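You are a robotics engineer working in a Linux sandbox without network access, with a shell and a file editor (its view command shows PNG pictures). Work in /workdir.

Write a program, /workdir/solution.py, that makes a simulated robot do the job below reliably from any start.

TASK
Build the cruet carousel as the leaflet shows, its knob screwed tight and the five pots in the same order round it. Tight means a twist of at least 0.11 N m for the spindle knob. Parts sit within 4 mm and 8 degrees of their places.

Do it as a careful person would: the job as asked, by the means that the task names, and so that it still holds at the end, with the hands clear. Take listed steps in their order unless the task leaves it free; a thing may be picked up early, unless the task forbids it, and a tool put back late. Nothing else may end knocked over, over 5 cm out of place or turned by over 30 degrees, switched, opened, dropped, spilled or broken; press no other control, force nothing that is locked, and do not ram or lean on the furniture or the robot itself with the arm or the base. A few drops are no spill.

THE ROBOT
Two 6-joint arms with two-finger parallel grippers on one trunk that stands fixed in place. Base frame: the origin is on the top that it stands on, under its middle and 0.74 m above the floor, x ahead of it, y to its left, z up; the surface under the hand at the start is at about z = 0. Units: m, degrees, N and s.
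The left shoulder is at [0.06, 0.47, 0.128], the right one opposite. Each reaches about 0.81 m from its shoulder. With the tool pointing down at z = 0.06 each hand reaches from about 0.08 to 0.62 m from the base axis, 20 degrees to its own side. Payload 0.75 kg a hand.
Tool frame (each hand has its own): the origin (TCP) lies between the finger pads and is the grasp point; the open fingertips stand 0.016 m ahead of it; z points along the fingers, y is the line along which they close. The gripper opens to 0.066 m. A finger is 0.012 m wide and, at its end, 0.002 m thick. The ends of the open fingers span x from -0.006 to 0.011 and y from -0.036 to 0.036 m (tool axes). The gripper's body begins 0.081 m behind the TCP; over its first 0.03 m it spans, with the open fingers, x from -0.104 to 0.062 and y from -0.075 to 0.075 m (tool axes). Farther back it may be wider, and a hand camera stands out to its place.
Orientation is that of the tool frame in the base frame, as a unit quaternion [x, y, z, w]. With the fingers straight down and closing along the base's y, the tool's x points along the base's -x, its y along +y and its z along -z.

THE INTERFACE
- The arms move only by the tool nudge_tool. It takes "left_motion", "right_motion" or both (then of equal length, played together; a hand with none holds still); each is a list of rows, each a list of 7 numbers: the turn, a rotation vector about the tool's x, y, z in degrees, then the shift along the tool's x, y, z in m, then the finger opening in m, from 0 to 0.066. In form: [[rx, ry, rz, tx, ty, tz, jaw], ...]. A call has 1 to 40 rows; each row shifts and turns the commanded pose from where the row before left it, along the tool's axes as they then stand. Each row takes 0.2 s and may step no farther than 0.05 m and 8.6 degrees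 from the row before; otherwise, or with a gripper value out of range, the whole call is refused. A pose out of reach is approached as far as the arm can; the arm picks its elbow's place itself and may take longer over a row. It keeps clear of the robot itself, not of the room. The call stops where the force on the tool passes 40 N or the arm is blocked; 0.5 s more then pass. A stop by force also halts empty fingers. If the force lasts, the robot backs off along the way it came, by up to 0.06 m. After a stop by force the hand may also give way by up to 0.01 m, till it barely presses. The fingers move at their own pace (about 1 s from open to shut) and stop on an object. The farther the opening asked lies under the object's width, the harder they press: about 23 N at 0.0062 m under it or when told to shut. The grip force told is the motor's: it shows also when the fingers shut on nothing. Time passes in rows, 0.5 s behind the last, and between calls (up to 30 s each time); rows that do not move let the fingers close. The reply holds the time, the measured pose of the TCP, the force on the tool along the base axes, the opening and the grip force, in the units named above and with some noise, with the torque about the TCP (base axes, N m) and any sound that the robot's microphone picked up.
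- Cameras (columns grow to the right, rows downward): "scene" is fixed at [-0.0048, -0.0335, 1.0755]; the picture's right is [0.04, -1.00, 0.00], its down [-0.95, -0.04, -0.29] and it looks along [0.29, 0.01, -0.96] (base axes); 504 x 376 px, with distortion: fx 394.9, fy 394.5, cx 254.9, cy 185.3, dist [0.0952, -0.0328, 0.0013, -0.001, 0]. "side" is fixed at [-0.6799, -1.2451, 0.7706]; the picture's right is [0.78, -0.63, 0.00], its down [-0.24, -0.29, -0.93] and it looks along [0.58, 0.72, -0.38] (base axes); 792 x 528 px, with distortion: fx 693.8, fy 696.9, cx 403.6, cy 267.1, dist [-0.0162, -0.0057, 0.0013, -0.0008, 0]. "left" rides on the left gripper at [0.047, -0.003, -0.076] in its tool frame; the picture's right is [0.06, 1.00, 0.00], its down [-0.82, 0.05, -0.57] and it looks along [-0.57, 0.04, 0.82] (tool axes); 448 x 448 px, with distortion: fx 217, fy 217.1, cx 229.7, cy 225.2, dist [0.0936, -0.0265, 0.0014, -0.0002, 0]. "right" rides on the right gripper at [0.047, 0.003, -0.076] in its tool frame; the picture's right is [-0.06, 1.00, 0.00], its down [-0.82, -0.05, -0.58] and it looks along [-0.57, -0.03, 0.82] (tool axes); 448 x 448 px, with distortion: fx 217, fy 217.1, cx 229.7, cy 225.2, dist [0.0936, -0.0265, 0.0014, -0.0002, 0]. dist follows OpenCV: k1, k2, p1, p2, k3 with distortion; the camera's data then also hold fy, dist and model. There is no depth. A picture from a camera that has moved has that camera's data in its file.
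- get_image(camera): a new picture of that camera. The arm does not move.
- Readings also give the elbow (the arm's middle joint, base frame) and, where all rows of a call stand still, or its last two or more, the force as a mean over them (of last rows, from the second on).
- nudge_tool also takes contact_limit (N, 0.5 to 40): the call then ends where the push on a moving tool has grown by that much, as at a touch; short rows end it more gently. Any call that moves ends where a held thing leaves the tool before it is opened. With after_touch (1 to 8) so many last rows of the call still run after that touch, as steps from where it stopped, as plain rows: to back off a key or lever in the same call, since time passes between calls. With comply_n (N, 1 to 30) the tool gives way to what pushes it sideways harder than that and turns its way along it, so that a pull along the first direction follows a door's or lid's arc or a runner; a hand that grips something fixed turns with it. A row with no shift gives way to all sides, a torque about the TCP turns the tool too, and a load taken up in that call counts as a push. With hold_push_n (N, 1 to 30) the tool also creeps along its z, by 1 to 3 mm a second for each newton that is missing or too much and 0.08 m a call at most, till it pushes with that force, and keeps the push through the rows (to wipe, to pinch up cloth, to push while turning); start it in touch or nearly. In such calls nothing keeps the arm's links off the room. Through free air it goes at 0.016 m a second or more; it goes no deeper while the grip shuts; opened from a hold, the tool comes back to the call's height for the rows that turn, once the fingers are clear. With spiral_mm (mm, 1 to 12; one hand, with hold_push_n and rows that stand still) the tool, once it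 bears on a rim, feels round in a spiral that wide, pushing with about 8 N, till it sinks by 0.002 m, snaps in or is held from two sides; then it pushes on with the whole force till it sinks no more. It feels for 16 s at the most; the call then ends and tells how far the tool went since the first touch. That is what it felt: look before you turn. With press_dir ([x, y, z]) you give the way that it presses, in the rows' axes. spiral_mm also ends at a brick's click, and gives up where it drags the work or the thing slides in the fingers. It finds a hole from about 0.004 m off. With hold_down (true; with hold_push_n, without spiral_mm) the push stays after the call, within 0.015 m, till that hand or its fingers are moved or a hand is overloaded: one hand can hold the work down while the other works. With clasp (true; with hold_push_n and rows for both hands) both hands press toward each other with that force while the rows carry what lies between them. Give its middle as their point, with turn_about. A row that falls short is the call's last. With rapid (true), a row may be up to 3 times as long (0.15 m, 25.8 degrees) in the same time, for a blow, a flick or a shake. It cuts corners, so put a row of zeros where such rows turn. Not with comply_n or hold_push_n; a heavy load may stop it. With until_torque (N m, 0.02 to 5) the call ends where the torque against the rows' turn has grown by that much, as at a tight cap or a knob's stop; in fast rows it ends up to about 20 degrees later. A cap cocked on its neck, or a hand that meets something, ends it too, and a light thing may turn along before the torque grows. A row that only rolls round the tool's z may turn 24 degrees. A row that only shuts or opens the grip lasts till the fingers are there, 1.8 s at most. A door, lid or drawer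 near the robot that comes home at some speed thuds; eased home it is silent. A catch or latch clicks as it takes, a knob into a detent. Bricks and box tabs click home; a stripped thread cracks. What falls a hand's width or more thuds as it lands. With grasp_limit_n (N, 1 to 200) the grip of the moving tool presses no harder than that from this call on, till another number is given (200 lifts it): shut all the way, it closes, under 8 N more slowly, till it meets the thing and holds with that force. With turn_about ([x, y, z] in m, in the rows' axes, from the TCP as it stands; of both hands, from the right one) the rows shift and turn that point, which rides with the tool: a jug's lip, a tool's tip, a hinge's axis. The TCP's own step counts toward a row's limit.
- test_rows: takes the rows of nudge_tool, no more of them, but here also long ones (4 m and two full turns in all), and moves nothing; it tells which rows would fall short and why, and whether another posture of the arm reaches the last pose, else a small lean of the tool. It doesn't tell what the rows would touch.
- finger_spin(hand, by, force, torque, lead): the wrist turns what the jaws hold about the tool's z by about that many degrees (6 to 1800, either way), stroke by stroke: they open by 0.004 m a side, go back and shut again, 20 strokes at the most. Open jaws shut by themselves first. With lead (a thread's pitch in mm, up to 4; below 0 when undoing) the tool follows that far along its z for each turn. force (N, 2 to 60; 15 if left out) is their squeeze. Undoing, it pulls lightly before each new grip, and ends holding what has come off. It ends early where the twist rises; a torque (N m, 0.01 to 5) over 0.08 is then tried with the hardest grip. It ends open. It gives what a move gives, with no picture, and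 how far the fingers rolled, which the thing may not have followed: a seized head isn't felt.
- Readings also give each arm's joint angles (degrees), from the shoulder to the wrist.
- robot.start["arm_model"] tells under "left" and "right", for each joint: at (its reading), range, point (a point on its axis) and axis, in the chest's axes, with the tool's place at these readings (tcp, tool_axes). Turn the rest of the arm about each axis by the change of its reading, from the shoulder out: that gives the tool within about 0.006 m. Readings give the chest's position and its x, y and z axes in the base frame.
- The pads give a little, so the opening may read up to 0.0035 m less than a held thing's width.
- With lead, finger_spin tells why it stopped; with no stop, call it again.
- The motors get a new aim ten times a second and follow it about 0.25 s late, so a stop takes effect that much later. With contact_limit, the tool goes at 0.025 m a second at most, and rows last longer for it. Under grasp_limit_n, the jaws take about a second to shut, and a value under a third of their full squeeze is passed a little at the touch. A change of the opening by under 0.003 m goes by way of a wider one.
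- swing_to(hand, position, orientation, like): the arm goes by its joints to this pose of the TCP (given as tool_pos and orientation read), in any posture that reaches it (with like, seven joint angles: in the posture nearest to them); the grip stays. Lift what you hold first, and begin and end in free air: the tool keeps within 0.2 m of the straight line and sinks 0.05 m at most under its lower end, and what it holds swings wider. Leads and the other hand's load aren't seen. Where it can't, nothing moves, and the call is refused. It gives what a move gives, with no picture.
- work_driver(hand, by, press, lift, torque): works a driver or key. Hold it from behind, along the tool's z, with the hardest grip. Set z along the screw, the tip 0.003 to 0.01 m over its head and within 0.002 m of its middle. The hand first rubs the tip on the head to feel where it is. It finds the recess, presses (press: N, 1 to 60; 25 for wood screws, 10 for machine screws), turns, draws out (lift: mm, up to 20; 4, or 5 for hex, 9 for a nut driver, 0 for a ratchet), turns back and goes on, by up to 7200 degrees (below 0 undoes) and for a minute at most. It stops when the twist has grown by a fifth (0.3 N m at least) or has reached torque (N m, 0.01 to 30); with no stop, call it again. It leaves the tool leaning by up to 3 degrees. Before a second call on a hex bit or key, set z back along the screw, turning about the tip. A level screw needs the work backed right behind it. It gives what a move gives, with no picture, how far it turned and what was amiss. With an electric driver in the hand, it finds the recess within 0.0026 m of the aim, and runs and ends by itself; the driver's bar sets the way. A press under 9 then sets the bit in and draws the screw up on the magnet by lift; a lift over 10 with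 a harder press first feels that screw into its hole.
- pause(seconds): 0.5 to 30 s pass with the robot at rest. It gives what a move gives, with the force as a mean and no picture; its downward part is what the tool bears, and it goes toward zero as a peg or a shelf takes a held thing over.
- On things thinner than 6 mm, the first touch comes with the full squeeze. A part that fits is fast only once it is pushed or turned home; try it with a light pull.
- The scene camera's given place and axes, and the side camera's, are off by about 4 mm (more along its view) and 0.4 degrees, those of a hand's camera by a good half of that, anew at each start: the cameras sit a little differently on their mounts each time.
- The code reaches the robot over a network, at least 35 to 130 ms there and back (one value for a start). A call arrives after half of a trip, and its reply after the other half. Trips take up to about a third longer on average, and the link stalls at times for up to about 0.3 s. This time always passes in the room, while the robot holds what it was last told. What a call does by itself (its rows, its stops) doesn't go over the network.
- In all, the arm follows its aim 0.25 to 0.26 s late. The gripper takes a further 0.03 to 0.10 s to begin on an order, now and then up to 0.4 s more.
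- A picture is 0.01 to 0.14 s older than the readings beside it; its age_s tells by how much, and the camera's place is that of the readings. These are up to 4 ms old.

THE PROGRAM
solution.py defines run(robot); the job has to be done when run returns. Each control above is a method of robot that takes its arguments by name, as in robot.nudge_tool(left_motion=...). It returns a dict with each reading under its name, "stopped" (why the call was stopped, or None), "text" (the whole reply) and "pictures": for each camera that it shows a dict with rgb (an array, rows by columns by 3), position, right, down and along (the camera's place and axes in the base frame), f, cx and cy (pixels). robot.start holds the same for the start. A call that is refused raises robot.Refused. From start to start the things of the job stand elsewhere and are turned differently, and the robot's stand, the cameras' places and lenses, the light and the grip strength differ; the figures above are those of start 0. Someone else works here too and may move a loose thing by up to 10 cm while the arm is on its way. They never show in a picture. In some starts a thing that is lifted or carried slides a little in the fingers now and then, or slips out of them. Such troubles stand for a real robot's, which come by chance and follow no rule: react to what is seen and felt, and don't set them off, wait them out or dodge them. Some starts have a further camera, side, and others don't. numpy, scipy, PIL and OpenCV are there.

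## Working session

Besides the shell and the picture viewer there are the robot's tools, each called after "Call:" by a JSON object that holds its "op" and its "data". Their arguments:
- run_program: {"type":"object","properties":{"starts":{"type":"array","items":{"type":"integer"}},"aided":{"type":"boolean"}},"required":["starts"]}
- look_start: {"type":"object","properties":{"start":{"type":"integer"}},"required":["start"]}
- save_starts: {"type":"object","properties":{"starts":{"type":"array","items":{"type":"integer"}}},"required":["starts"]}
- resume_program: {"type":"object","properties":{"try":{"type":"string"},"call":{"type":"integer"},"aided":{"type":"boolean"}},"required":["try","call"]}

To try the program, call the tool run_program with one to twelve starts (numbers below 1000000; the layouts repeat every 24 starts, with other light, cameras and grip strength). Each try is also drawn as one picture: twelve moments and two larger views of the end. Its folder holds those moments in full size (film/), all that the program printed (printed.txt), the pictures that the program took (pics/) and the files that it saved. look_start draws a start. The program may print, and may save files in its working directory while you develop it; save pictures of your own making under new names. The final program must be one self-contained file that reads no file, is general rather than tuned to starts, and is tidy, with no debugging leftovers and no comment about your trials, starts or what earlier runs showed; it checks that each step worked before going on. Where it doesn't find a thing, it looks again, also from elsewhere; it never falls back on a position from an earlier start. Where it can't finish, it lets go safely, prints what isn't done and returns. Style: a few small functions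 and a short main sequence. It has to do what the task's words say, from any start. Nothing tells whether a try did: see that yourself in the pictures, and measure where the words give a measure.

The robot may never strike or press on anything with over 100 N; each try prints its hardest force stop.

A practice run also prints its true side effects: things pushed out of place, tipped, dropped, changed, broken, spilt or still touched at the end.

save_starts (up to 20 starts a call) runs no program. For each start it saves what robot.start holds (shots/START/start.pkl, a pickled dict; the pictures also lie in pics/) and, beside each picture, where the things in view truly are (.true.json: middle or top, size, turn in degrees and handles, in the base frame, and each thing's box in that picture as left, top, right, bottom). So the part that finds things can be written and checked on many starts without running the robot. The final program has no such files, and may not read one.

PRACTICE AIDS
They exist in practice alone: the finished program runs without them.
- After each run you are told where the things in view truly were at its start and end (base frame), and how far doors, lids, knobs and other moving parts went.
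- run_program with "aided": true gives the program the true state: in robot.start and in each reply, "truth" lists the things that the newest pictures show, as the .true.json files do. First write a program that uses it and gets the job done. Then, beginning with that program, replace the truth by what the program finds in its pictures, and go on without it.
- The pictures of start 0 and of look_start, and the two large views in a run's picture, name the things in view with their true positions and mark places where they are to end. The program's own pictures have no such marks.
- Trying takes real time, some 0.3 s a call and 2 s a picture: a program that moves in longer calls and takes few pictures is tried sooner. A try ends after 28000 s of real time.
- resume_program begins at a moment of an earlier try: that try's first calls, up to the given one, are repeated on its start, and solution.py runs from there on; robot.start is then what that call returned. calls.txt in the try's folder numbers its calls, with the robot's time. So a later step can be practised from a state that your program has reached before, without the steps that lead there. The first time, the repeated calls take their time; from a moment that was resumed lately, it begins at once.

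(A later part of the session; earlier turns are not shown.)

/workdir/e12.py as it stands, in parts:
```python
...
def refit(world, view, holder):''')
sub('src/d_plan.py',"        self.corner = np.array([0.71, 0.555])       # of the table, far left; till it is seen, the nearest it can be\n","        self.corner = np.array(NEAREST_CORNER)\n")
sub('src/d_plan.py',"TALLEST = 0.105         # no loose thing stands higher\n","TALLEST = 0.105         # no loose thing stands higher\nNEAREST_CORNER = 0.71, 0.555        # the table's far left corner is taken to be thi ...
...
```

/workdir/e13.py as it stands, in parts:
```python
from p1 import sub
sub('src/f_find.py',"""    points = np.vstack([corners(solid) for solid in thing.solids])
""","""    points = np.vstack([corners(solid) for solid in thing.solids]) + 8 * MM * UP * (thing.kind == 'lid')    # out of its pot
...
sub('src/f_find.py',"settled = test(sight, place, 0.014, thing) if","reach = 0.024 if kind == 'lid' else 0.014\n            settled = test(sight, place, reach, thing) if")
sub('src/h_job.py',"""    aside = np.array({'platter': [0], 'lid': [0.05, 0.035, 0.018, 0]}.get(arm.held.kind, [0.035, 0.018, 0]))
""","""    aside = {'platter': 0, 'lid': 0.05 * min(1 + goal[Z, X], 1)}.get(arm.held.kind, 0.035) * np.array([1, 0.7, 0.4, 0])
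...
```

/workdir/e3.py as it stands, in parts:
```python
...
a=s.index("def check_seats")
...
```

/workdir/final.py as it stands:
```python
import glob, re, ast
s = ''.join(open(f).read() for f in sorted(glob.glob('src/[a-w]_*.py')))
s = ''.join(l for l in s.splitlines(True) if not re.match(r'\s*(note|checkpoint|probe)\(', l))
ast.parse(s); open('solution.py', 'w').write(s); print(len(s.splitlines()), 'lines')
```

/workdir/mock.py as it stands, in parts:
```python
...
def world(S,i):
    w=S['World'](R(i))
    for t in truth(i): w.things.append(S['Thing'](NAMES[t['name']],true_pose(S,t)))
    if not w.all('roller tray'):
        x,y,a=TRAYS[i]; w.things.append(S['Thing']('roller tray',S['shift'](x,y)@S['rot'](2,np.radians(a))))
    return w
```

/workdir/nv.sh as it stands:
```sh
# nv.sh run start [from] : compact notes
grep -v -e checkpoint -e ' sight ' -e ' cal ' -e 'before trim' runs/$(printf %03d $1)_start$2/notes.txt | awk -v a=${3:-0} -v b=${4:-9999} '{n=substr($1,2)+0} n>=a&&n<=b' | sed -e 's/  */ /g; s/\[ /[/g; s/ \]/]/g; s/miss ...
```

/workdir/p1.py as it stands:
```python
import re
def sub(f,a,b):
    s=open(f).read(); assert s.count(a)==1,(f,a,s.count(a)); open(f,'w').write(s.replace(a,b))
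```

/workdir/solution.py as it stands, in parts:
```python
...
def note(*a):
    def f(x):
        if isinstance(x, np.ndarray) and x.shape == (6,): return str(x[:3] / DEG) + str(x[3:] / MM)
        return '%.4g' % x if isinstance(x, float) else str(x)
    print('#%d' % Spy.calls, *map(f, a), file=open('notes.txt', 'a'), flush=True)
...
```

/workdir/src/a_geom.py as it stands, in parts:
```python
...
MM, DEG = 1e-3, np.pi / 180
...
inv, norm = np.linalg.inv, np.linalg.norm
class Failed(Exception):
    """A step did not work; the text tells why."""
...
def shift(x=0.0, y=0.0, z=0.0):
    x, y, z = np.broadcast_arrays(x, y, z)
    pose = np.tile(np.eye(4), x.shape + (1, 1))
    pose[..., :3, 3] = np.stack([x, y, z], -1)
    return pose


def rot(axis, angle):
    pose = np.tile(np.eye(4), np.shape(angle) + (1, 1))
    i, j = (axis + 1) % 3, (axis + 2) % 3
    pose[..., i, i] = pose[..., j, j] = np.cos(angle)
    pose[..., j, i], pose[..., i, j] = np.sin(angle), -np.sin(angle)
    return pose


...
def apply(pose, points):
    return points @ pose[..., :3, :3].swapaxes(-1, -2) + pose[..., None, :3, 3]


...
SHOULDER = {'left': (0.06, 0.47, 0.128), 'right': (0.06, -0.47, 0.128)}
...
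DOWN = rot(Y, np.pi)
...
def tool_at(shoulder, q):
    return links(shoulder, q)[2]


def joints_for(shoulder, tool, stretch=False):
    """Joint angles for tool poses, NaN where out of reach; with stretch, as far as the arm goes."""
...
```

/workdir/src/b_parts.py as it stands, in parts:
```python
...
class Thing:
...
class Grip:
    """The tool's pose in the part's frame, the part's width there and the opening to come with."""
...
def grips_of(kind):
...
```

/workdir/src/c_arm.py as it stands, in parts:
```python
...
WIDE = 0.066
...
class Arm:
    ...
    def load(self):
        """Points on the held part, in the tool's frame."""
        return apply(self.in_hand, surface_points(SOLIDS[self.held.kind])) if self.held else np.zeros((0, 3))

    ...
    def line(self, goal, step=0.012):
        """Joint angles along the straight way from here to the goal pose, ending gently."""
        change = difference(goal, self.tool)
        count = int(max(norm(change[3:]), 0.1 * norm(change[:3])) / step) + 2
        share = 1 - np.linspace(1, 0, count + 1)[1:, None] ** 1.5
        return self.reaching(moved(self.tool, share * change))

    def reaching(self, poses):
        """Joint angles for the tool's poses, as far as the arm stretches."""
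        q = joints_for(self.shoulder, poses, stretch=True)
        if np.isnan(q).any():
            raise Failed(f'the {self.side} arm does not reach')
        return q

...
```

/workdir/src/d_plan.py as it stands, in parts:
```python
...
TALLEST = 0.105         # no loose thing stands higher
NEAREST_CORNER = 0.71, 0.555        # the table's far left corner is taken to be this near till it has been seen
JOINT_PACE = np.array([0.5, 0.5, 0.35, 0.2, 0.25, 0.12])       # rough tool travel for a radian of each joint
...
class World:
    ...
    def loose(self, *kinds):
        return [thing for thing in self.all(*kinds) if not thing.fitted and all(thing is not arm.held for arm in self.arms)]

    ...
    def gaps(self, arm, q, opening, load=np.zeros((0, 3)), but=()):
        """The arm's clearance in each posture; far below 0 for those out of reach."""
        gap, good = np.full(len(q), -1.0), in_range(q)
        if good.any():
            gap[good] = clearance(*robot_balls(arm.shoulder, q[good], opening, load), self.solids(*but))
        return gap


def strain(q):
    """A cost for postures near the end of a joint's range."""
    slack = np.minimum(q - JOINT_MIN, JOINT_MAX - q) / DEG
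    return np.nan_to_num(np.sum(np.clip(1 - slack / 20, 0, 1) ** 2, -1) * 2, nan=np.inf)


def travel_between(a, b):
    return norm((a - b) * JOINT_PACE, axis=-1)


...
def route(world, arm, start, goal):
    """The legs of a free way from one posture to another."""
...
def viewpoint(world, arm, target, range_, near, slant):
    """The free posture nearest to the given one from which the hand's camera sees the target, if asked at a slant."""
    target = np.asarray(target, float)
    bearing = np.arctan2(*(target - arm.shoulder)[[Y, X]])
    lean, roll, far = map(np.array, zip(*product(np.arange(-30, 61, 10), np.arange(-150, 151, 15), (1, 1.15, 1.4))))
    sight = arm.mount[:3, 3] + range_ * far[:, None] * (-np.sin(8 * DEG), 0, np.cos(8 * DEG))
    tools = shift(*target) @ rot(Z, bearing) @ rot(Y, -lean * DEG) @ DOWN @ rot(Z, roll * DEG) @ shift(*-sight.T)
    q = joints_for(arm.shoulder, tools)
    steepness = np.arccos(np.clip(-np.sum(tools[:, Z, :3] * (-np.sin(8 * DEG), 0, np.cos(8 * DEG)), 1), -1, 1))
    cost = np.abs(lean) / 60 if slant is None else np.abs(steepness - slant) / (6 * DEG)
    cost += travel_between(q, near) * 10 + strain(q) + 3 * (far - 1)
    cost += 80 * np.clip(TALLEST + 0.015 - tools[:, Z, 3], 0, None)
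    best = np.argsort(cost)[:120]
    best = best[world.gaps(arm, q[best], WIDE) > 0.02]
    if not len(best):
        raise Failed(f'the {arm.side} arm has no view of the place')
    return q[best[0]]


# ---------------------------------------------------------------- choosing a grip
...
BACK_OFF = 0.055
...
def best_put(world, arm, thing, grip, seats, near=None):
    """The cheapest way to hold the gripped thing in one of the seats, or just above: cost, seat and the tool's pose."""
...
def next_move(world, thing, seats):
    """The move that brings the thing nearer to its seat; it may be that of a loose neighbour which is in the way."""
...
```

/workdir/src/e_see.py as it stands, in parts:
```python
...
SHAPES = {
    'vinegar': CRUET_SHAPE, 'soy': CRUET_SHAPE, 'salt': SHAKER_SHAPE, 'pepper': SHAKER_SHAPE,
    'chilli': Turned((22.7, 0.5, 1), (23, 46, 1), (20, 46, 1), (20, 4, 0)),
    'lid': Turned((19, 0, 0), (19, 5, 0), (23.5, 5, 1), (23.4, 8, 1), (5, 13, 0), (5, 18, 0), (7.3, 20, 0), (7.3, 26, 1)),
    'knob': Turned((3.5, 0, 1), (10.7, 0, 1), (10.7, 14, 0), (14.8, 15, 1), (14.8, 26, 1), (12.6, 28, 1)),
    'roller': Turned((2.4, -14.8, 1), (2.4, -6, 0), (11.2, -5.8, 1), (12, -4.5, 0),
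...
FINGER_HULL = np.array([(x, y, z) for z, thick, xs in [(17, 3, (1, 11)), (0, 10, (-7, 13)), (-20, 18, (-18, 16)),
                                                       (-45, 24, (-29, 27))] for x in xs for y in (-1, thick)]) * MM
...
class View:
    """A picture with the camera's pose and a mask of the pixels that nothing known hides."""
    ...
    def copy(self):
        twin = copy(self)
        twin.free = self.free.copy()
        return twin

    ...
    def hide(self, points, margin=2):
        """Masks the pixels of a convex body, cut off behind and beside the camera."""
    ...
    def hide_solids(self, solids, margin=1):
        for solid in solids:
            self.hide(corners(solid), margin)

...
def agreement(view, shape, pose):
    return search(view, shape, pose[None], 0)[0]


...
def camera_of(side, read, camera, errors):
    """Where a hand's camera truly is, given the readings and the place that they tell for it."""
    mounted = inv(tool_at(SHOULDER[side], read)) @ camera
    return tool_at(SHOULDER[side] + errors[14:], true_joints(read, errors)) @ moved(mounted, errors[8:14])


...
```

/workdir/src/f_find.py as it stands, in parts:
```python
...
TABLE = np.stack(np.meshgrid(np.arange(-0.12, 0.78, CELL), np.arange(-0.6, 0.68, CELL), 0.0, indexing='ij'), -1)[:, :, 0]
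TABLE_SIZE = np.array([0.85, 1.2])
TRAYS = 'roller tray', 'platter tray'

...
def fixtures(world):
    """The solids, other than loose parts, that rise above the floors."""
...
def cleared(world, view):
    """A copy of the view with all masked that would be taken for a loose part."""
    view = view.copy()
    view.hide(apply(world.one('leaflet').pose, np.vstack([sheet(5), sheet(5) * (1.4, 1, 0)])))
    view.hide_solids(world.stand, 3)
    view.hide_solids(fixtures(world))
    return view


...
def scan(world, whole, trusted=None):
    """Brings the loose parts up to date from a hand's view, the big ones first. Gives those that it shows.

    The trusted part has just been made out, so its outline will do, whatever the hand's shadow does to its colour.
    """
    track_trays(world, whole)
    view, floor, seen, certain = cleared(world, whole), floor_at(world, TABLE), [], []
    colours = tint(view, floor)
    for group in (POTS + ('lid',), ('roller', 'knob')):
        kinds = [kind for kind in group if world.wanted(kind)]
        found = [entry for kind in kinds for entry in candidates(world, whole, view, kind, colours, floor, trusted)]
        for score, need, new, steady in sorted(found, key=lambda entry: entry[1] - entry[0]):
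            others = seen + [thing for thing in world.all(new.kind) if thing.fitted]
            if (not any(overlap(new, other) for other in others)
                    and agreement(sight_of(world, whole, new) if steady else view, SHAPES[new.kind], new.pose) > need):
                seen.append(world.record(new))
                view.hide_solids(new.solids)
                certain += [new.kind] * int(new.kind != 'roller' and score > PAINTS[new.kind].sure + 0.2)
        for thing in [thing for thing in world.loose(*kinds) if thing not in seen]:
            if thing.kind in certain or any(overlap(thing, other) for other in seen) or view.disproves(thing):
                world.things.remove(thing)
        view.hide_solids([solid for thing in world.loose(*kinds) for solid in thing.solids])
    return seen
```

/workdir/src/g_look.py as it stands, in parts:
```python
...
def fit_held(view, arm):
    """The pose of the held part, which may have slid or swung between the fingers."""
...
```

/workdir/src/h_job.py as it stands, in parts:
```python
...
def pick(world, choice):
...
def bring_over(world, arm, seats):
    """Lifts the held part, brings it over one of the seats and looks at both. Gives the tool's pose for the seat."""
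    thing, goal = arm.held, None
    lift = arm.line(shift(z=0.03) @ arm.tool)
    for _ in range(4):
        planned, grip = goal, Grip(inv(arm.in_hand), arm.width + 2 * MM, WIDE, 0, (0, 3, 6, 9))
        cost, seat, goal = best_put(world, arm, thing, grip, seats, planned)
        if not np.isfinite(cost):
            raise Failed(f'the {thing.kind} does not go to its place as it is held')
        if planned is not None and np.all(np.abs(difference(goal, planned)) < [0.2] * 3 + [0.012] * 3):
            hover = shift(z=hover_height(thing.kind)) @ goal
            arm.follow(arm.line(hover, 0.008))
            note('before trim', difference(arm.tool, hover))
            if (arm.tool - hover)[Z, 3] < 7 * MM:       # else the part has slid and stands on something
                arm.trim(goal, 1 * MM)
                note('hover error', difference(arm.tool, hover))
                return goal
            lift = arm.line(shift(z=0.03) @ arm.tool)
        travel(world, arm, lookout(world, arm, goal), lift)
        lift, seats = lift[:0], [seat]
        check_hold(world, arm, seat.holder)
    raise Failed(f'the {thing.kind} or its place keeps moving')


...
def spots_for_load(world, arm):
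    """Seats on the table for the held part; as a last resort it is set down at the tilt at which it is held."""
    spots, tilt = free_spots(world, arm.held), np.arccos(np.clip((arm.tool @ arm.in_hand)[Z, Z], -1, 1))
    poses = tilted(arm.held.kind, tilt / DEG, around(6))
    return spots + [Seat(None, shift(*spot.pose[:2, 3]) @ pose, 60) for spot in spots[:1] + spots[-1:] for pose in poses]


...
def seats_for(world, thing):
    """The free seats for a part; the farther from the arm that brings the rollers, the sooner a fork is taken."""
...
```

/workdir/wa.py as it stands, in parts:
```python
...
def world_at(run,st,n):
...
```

```bash
cd /workdir && cp old/final_1520.py solution.py; grep -h "corner\|survey" runs/037_start246/notes.txt; sh nv.sh 37 246 140 200 | cut -c1-150 | uniq | head -50; echo; grep -h "corner\|sweep\|TROUBLE\|choice soy" runs/037_start260/notes.txt | cut -c1-140
```

```text
#8 survey [('leaflet', array([512.16, -94.3 ]), 2), ('base', array([297.27, -24.79]), -27), ('platter', array([ 372.  , -326.56]), 0), ('roller tray', array([328.76, 245.31]), 0), ('platter tray', array([ 330.27, -324.91]), 0)]
#30 corner [749. 573.] [420.24 327.69]
#141 held roller 0.4408 [1.17 -0.03 1.9][-1.37 -0.05 8.52]
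#142 hover error [-0.2 0.09 -0.24][0.65 0.43 0.3]
#143 put error [-0.11 -0.25 0.27][-0.39 0. -0.93]
#148 choice roller right 3.361 0.024 0.07783 True
#150 pick change [-0.05 -0.1 -0.44][-0.37 -0.05 0.23]
#152 pick error [0.25 0.05 0.19][0.04 0.89 0.97]
#153 width 0.0226
#155 held roller 0.587 [0.01 -4.19 0.53][-1.49 0.53 1.78]
#155 refit base 0.8168 333 [0.14 -0.15 0.71][1.28 0.51 0.67]
#156 hover error [-0.11 -0.24 0.16][-0.04 0.15 -1.47]
#157 put error [0.43 0.07 0.05][0.02 -0.13 -0.24]
#161 refit base 0.6429 364 [-0.29 0.1 0.][-0.42 0.32 0.23]
#161 seated roller 0.5519 [-1.3 -2.59 -0.05][-0.39 -0.38 -0.18] 2.901
#165 sweep right [0.14 -0.15 0.] 591 
#167 sweep right [0.32 -0.37 0.01] 534 
#169 sweep right [0.34 -0.03 0.02] 496 
#171 sweep right [0.55 -0.44 0.] 457 
#174 sweep left [0.4 0.25 0.01] 395 
#176 sweep left [0.14 0.18 0.] 331 
#178 sweep left [0.26 0.4 0.] 289 
#178 TROUBLE the left arm has no view of the place

#30 corner [740. 624.] [416.82 328.66]
#32 sweep right [ 0.36 -0.36  0.01] 603 missing ['vinegar', 'soy', 'salt', 'pepper', 'chilli', 'lid', 'knob', 'roller']
#34 sweep right [ 0.13 -0.18  0.  ] 539 missing ['vinegar', 'soy', 'salt', 'pepper', 'chilli', 'lid', 'roller']
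#36 sweep right [ 0.36 -0.01  0.  ] 488 missing ['vinegar', 'soy', 'salt', 'pepper', 'lid', 'roller']
#39 sweep left [0.34 0.23 0.  ] 426 missing ['soy', 'pepper', 'lid', 'roller']
#41 sweep left [0.09 0.19 0.  ] 367 missing ['soy', 'pepper', 'lid', 'roller']
#43 sweep left [0.53 0.41 0.  ] 311 missing ['soy', 'pepper', 'lid', 'roller']
#45 sweep left [0.31 0.43 0.  ] 277 missing ['soy', 'pepper', 'lid']
#47 sweep left [0.12 0.33 0.  ] 237 missing ['soy', 'pepper', 'lid']
#49 sweep left [0.43 0.12 0.  ] 221 missing ['soy', 'pepper', 'lid']
#52 sweep right [ 0.58 -0.38  0.  ] 189 missing ['soy', 'pepper', 'lid']
#54 sweep right [ 0.2  -0.38  0.  ] 139 missing ['soy', 'pepper']
#56 sweep right [ 0.04 -0.24  0.  ] 117 missing ['soy', 'pepper']
#58 sweep right [ 0.38 -0.13  0.  ] 102 missing ['soy', 'pepper']
#60 sweep right [ 0.65 -0.37  0.  ] 82 missing ['soy', 'pepper']
#62 sweep right [ 0.49 -0.4   0.  ] 74 missing ['soy', 'pepper']
#64 sweep right [ 0.31 -0.44  0.  ] 73 missing ['soy', 'pepper']
#66 sweep right [ 0.1  -0.33  0.  ] 63 missing ['soy', 'pepper']
#68 sweep right [ 0.26 -0.17  0.  ] 61 missing ['soy', 'pepper']
#70 sweep right [ 0.48 -0.19  0.  ] 59 missing ['soy', 'pepper']
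#72 sweep right [ 0.47 -0.02  0.  ] 56 missing ['soy', 'pepper']
#74 sweep right [ 0.68 -0.26  0.  ] 55 missing ['soy', 'pepper']
#76 sweep right [ 0.2  -0.52  0.  ] 54 missing ['soy', 'pepper']
#78 sweep right [0.08 0.   0.  ] 48 missing ['soy', 'pepper']
#81 sweep left [0.59 0.28 0.  ] 35 missing ['soy']
#83 sweep left [0.56 0.52 0.  ] 24 missing ['soy']
#85 sweep left [0.37 0.51 0.  ] 19 missing ['soy']
#87 sweep left [0.21 0.49 0.  ] 12 missing ['soy']
#89 sweep left [0.   0.34 0.  ] 7 missing ['soy']
#91 sweep left [0.21 0.32 0.  ] 4 missing ['soy']
#93 sweep left [0.43 0.29 0.  ] 2 missing ['soy']
#95 sweep left [0.67 0.38 0.  ] 0 missing ['soy']
#332 sweep left [0.35 0.09 0.  ] 610 missing ['soy']
#334 sweep left [0.23 0.26 0.  ] 548 missing ['soy']
#336 sweep left [0.54 0.4  0.  ] 492 missing ['soy']
#338 sweep left [0.35 0.43 0.  ] 461 missing ['soy']
#340 sweep left [0.08 0.2  0.  ] 406 missing ['soy']
#343 sweep right [ 0.17 -0.22  0.  ] 339 missing ['soy']
#345 sweep right [ 0.45 -0.36  0.  ] 281 missing ['soy']
#347 sweep right [ 0.4  -0.18  0.  ] 251 missing ['soy']
#349 sweep right [ 0.24 -0.38  0.  ] 221 missing ['soy']
#351 sweep right [ 0.05 -0.21  0.  ] 194 missing ['soy']
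#353 sweep right [ 0.59 -0.39  0.  ] 162 missing ['soy']
#355 sweep right [ 0.09 -0.31  0.  ] 146 missing ['soy']
#357 sweep right [ 0.   -0.34  0.  ] 135 missing ['soy']
#359 sweep right [ 0.35 -0.    0.  ] 122 missing ['soy']
#361 sweep right [ 0.31 -0.2   0.  ] 116 missing ['soy']
#363 sweep right [ 0.32 -0.45  0.  ] 109 missing ['soy']
#365 sweep right [ 0.19 -0.5   0.  ] 108 missing ['soy']
#367 sweep right [ 0.53 -0.26  0.  ] 104 missing ['soy']
#369 sweep right [ 0.66 -0.25  0.  ] 101 missing ['soy']
#371 sweep right [ 0.63 -0.49  0.  ] 97 missing ['soy']
#373 sweep right [ 0.49 -0.03  0.  ] 96 missing ['soy']
#376 sweep left [0.11 0.35 0.  ] 59 missing ['soy']
#378 sweep left [0.2  0.46 0.  ] 47 missing []
#380 choice soy left 2.556 0.046 19.95 True
```

```bash
cd /workdir && cat > t91.py <<'EOF'
from wa import *
import json,cv2
w=world_at(37,'246',141); arm=[a for a in w.arms if a.held][0]; print(arm.side)
arm=w.arms[0]; arm.held=arm.held or w.arms[1].held; w.arms[1].held=None; arm.width=0.0226; arm.jaw=0
arm.read=np.array([-60,25,75,0,80,0])*DEG
arm.in_hand=inv(grips_of('roller')[0].pose)
for n in (196,204,206):
    p=json.load(open('runs/036_start246/pics/%d_left.json'%n)); p['rgb']=cv2.imread('runs/036_start246/pics/%d_left.png'%n)[...,::-1].copy()
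    if 'f' not in p: print(p.keys())
    cam=tool_at(SHOULDER['left'],arm.read)@arm.mount
    view=View(p,camera_of('left',arm.read,cam,arm.errors))
    for side in (1,-1): view.hide(apply(arm.tool,(FINGER_HULL+(0,(arm.width+8*MM)/2,0))*(1,side,1)),0)
    pose=fit_held(view,arm); arm.in_hand=inv(arm.tool)@pose
    print(n,agreement(view,SHAPES['roller'],pose),arm.in_hand[:3,3]/MM,arm.in_hand[:3,Z])
    for drops in ((0,3,6,9),(0,3,6,9,15,25)):
        print(best_put(w,arm,arm.held,Grip(inv(arm.in_hand),arm.width+2*MM,WIDE,0,drops),spots_for_load(w,arm))[0])
EOF
timeout 120 python t91.py; cat t39.py | head -40
```

```text
left
196 0.4759929212384103 [ 0.37  0.31 -1.08] [-1.    0.01  0.04]
11.59499008191618
11.59499008191618
204 0.6757703732284058 [ 3.25  0.44 -8.47] [-0.74  0.01  0.67]
inf
19.812815836169115
206 0.6458575239221416 [  3.97   0.27 -10.19] [-0.76  0.01  0.65]
inf
20.611323889429606
from wa import *
import wa
ims=[]
for spec in sys.argv[1:]:
  kind,run,st,ns=spec.split(':'); L=log(int(run),st); wa.log=lambda *a:L
  for n in map(int,ns.split(',')):
    w=world_at(int(run),st,n); e=[e for e in L if e['n']==n][0]; whole,a=view_of(e); v=shown=cleared(w,whole)
    floor=floor_at(w,TABLE); col=tint(v,floor); paint=PAINTS[kind]; cue=np.maximum(col@np.float32(paint.weights),paint.least); it=[]
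    for t in w.loose(kind):
        if whole.share_of(t)>0.5:
            s=sight_of(w,whole,t)
            for vv,reach in ((s,0.014),(v,0.04)):
                sc,p=match(vv,kind,footing(w,t),reach,likely_poses(w,vv,t),True); print(n,'known',t.middle/MM,'share %.2f score %.2f'%(vv.share_of(t),sc),stands_out(vv,paint,col,cue,p,0.4),stands_out(vv,paint,col,cue,p,-2),'tilt %.0f'%(np.arccos(p[2,2])/DEG)); it.append(([SHAPES[kind]],p,(255,255,0)))
            shown=s
    for pl in spots(w,v,paint,cue,floor):
        sc,p=match(v,kind,pl,0.012 if kind=="roller" else 0.03,None,True)
        if sc>paint.sure-0.25+0.15*(kind=='roller'): print(n,'spot',pl/MM,'%.2f'%sc,'1s %.2f'%one_sidedness(v,SHAPES[kind],p),stands_out(v,paint,col,cue,p,0.4),'tilt %.0f'%(np.arccos(p[2,2])/DEG)); it.append(([SHAPES[kind]],p,(255,0,255)))
    ims.append(draw(shown,it,(224,160),160,500))
cv2.imwrite('v/c.png',grid(ims,min(3,len(ims))))
```

```bash
cd /workdir && timeout 100 python t39.py soy:37:260:45,47,87,338,376,378 2>&1 | tail -40
```

```text
45 spot [390.   306.     4.98] 0.39 1s 0.06 False tilt 0
47 spot [441. 111.   0.] 0.73 1s 0.05 False tilt 0
338 spot [393.   306.     4.92] 0.57 1s 0.13 False tilt 0
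378 spot [390.   309.     4.91] 0.52 1s 0.03 False tilt 0
378 spot [198. 501.   0.] 0.82 1s 0.08 True tilt 0
```

```bash
cd /workdir && sed -i 's/ims.append(draw(shown,it,(224,160),160,500))/ims.append(draw(shown,it,(224,224),224,480))/' t39.py && timeout 100 python t39.py soy:37:260:45,47,87,338,376,378 >/dev/null
```

```text
(no output)
```

View /workdir/v/c.png

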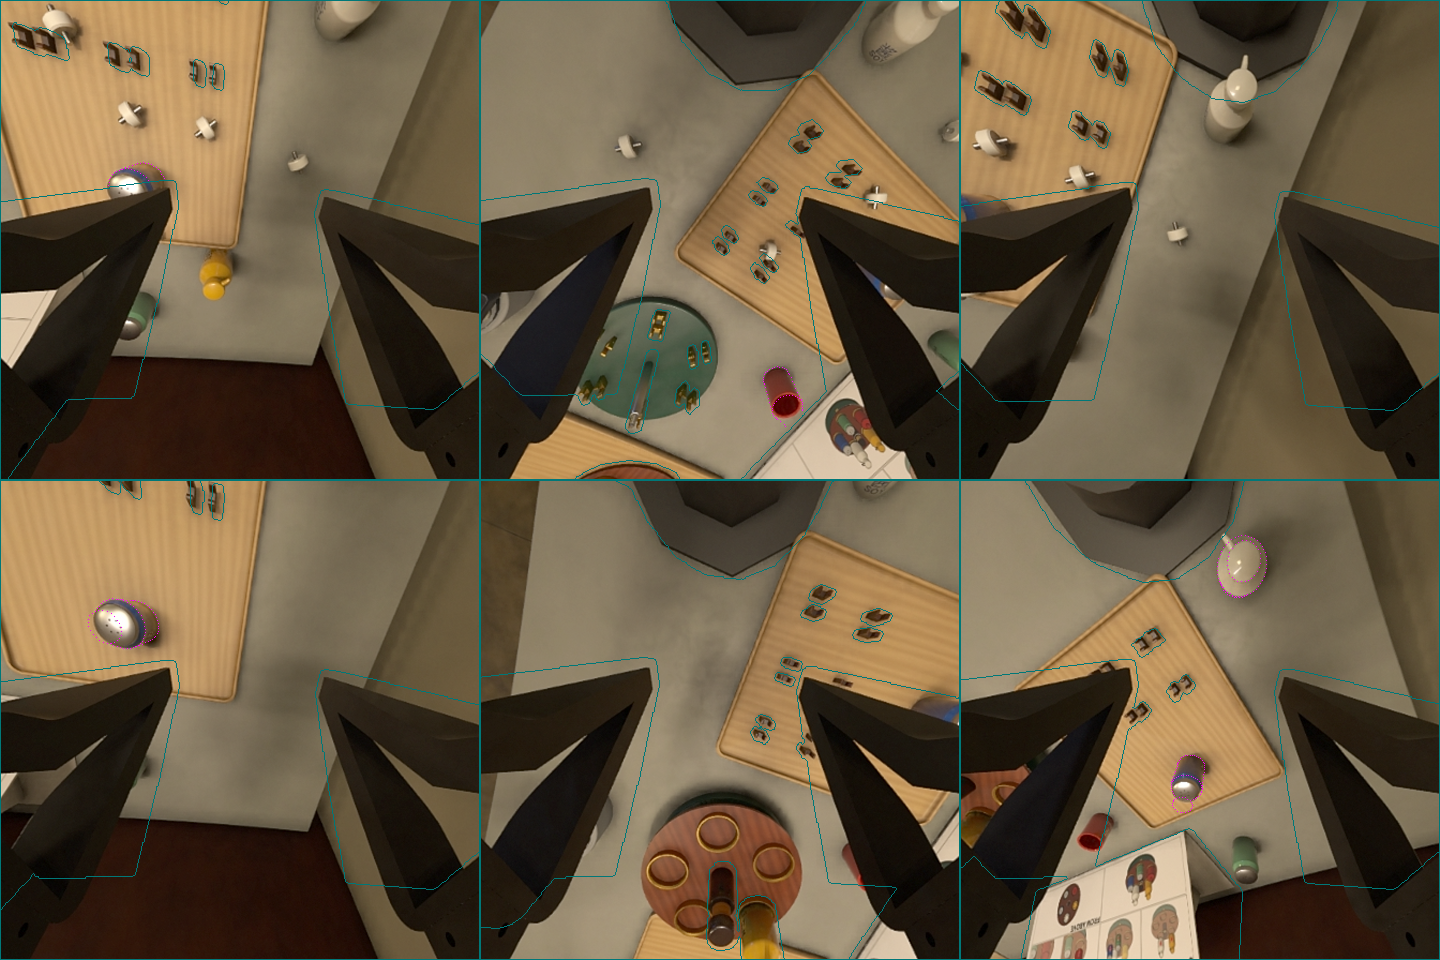

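```bash
cd /workdir && cat > e1.py <<'EOF'
from p1 import sub
sub('src/f_find.py', '''    """A copy of the view with all masked that would be taken for a loose part."""''', '''    """A copy of the view with all masked that would be taken for a loose part, except the robot's flat feet."""''')
sub('src/f_find.py', """    view.hide_solids(world.stand, 3)
    view.hide_solids(fixtures(world))""", """    view.hide_solids([(pose, size) for pose, size in world.stand if size[3] > 0.03], 3)
    view.hide_solids(fixtures(world))""")
sub('src/f_find.py', """        view.hide_solids([solid for thing in world.loose(*kinds) for solid in thing.solids])
""", """        view.hide_solids([solid for thing in world.loose(*kinds) for solid in thing.solids])
        view.hide_solids(world.stand, 3)
""")
sub('src/d_plan.py', """    tools = shift(*target) @ rot(Z, bearing) @ rot(Y, -lean * DEG) @ DOWN @ rot(Z, roll * DEG) @ shift(*-sight.T)
    q = joints_for(arm.shoulder, tools)
    steepness = np.arccos(np.clip(-np.sum(tools[:, Z, :3] * (-np.sin(8 * DEG), 0, np.cos(8 * DEG)), 1), -1, 1))
    cost = np.abs(lean) / 60 if slant is None else np.abs(steepness - slant) / (6 * DEG)
    cost += travel_between(q, near) * 10 + strain(q) + 3 * (far - 1)
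    cost += 80 * np.clip(TALLEST + 0.015 - tools[:, Z, 3], 0, None)
    best = np.argsort(cost)[:120]
    best = best[world.gaps(arm, q[best], WIDE) > 0.02]
    if not len(best):
        raise Failed(f'the {arm.side} arm has no view of the place')
    return q[best[0]]
""", """    tools = shift(*target) @ rot(Z, bearing) @ rot(Y, -lean * DEG) @ DOWN @ rot(Z, roll * DEG) @ shift(*-sight.T)
    steepness = np.arccos(np.clip(-np.sum(tools[:, Z, :3] * (-np.sin(8 * DEG), 0, np.cos(8 * DEG)), 1), -1, 1))
    cost = np.abs(lean) / 60 if slant is None else np.abs(steepness - slant) / (6 * DEG)
    cost += 3 * (far - 1) + 80 * np.clip(TALLEST + 0.015 - tools[:, Z, 3], 0, None)
    inward = world.corner - TABLE_SIZE / 2 - target[:2]
    for aside in (0, 0.03, 0.06, 0.09):     # close by a wall, the camera aims beside the target
        q = joints_for(arm.shoulder, shift(*aside * inward / max(norm(inward), 0.1)) @ tools)
        best = np.argsort(cost + travel_between(q, near) * 10 + strain(q))[:120]
        best = best[world.gaps(arm, q[best], WIDE) > 0.02]
        if len(best):
            return q[best[0]]
    raise Failed(f'the {arm.side} arm has no view of the place')
""")
sub('src/f_find.py', "TABLE_SIZE = np.array([0.85, 1.2])\n", "")
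sub('src/d_plan.py', "NEAREST_CORNER = 0.71", "TABLE_SIZE = np.array([0.85, 1.2])\nNEAREST_CORNER = 0.71")
sub('src/h_job.py', """    lift = arm.line(shift(z=0.03) @ arm.tool)
    for _ in range(4):
        planned, grip = goal, Grip(inv(arm.in_hand), arm.width + 2 * MM, WIDE, 0, (0, 3, 6, 9))
""", """    drops = (0, 3, 6, 9) if seats[0].holder else (0, 3, 6, 9, 13, 18, 25)       # it may have slid far up the fingers
    lift = arm.line(shift(z=0.03) @ arm.tool)
    for _ in range(4):
        planned, grip = goal, Grip(inv(arm.in_hand), arm.width + 2 * MM, WIDE, 0, drops)
""")
EOF
python e1.py && python undefined.py && cat dv.py | head -12 && timeout 100 python t39.py soy:37:260:47,87,378; cat > t92.py <<'EOF'
from wa import *
import time
w=world_at(37,'246',178); w.things=[t for t in w.things if t.kind!='roller' or t.fitted]
for y,turn in ((0.533,99),(0.533,0),(0.533,45),(0.545,99)):
    t=Thing('roller',shift(0.343,y,0.012)@rot(Z,turn*DEG)@rot(Y,np.pi/2)); w.things.append(t); t0=time.time()
    try:
        c=next_move(w,t,seats_for(w,t)); arm=c.arm; print(y,turn,c.arm.side,round(c.cost,1),np.arccos(-c.pick[Z,Z])/DEG,c.seat.pose[:3,3],time.time()-t0)
        near=joints_for(arm.shoulder,c.pick)
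        for r,nr in ((0.19,near),(0.24,arm.q)):
            q=viewpoint(w,arm,t.middle,r,nr,None); T=tool_at(arm.shoulder,q); loc=(inv(T@arm.mount)@t.pose)[:3,3]
            print('  ',r,q/DEG,loc[:2]/loc[2]*217+225,len(route(w,arm,arm.q,q)),len(route(w,arm,q,arm.reaching(c.pick@shift(z=-BACK_OFF)))))
    except Failed as e: print(y,turn,'X',e)
    w.things.remove(t)
EOF
timeout 200 python t92.py
```

```text
unused ['_', 'fork', 'run']
import mock,pickle,numpy as np,cv2,glob,sys,time
from zoom import zoom,grid
S=mock.load(); globals().update(S)
np.set_printoptions(precision=2,suppress=True,linewidth=220)
def log(run,start='*'):
    f=open(glob.glob('runs/%03d_start%s/log.*'%(run,start))[0],'rb')
    if f.name.endswith('pkl'): return pickle.load(f)
    L=[]
    try:
        while 1: L.append(pickle.load(f))
    except Exception: return L
class FakeArm:
47 spot [441. 111.   0.] 0.73 1s 0.05 False tilt 0
87 spot [192. 504.   0.] 0.77 1s 0.04 True tilt 0
378 spot [390.   309.     4.91] 0.52 1s 0.03 False tilt 0
378 spot [198. 501.   0.] 0.82 1s 0.08 True tilt 0
0.533 99 left 4.0 10.000000000000012 [0.29 0.05 0.03] 0.1474292278289795
   0.19 [  5.73 -27.41 139.69   2.62  47.83  67.9 ] [222.94 113.84] 1 1
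   0.24 [  3.71 -10.93 112.46   0.    78.47  52.29] [246.35  89.28] 1 1
0.533 0 left 6.8 14.999999999999995 [ 0.11 -0.04  0.01] 7.273772954940796
   0.19 [  5.73 -27.41 139.69   2.62  47.83  67.9 ] [222.94 113.84] 1 1
   0.24 [  3.71 -10.93 112.46   0.    78.47  52.29] [246.35  89.28] 1 1
0.533 45 left 5.1 20.00000000000001 [0.29 0.05 0.03] 0.1885685920715332
   0.19 [  5.73 -27.41 139.69   2.62  47.83  67.9 ] [222.94 113.84] 1 1
   0.24 [  3.71 -10.93 112.46   0.    78.47  52.29] [246.35  89.28] 1 1
0.545 99 left 4.8 20.00000000000001 [0.29 0.05 0.03] 0.11685872077941895
   0.19 [  4.42  -7.95 119.24   0.    68.7   65.72] [246.32  75.08] 1 1
   0.24 [  5.66 -11.17 112.7    0.    78.47  66.95] [241.1   83.74] 1 1
```

```bash
cd /workdir && python final.py && python -c "import solution" && awk 'length>128' solution.py | wc -l; grep -c "Spy\|note(\|traceback\|pickle\|open(\|truth" solution.py; cp solution.py old/final_1622.py; cp -r src old/src_1622
```

```text
2269 lines
0
0
```

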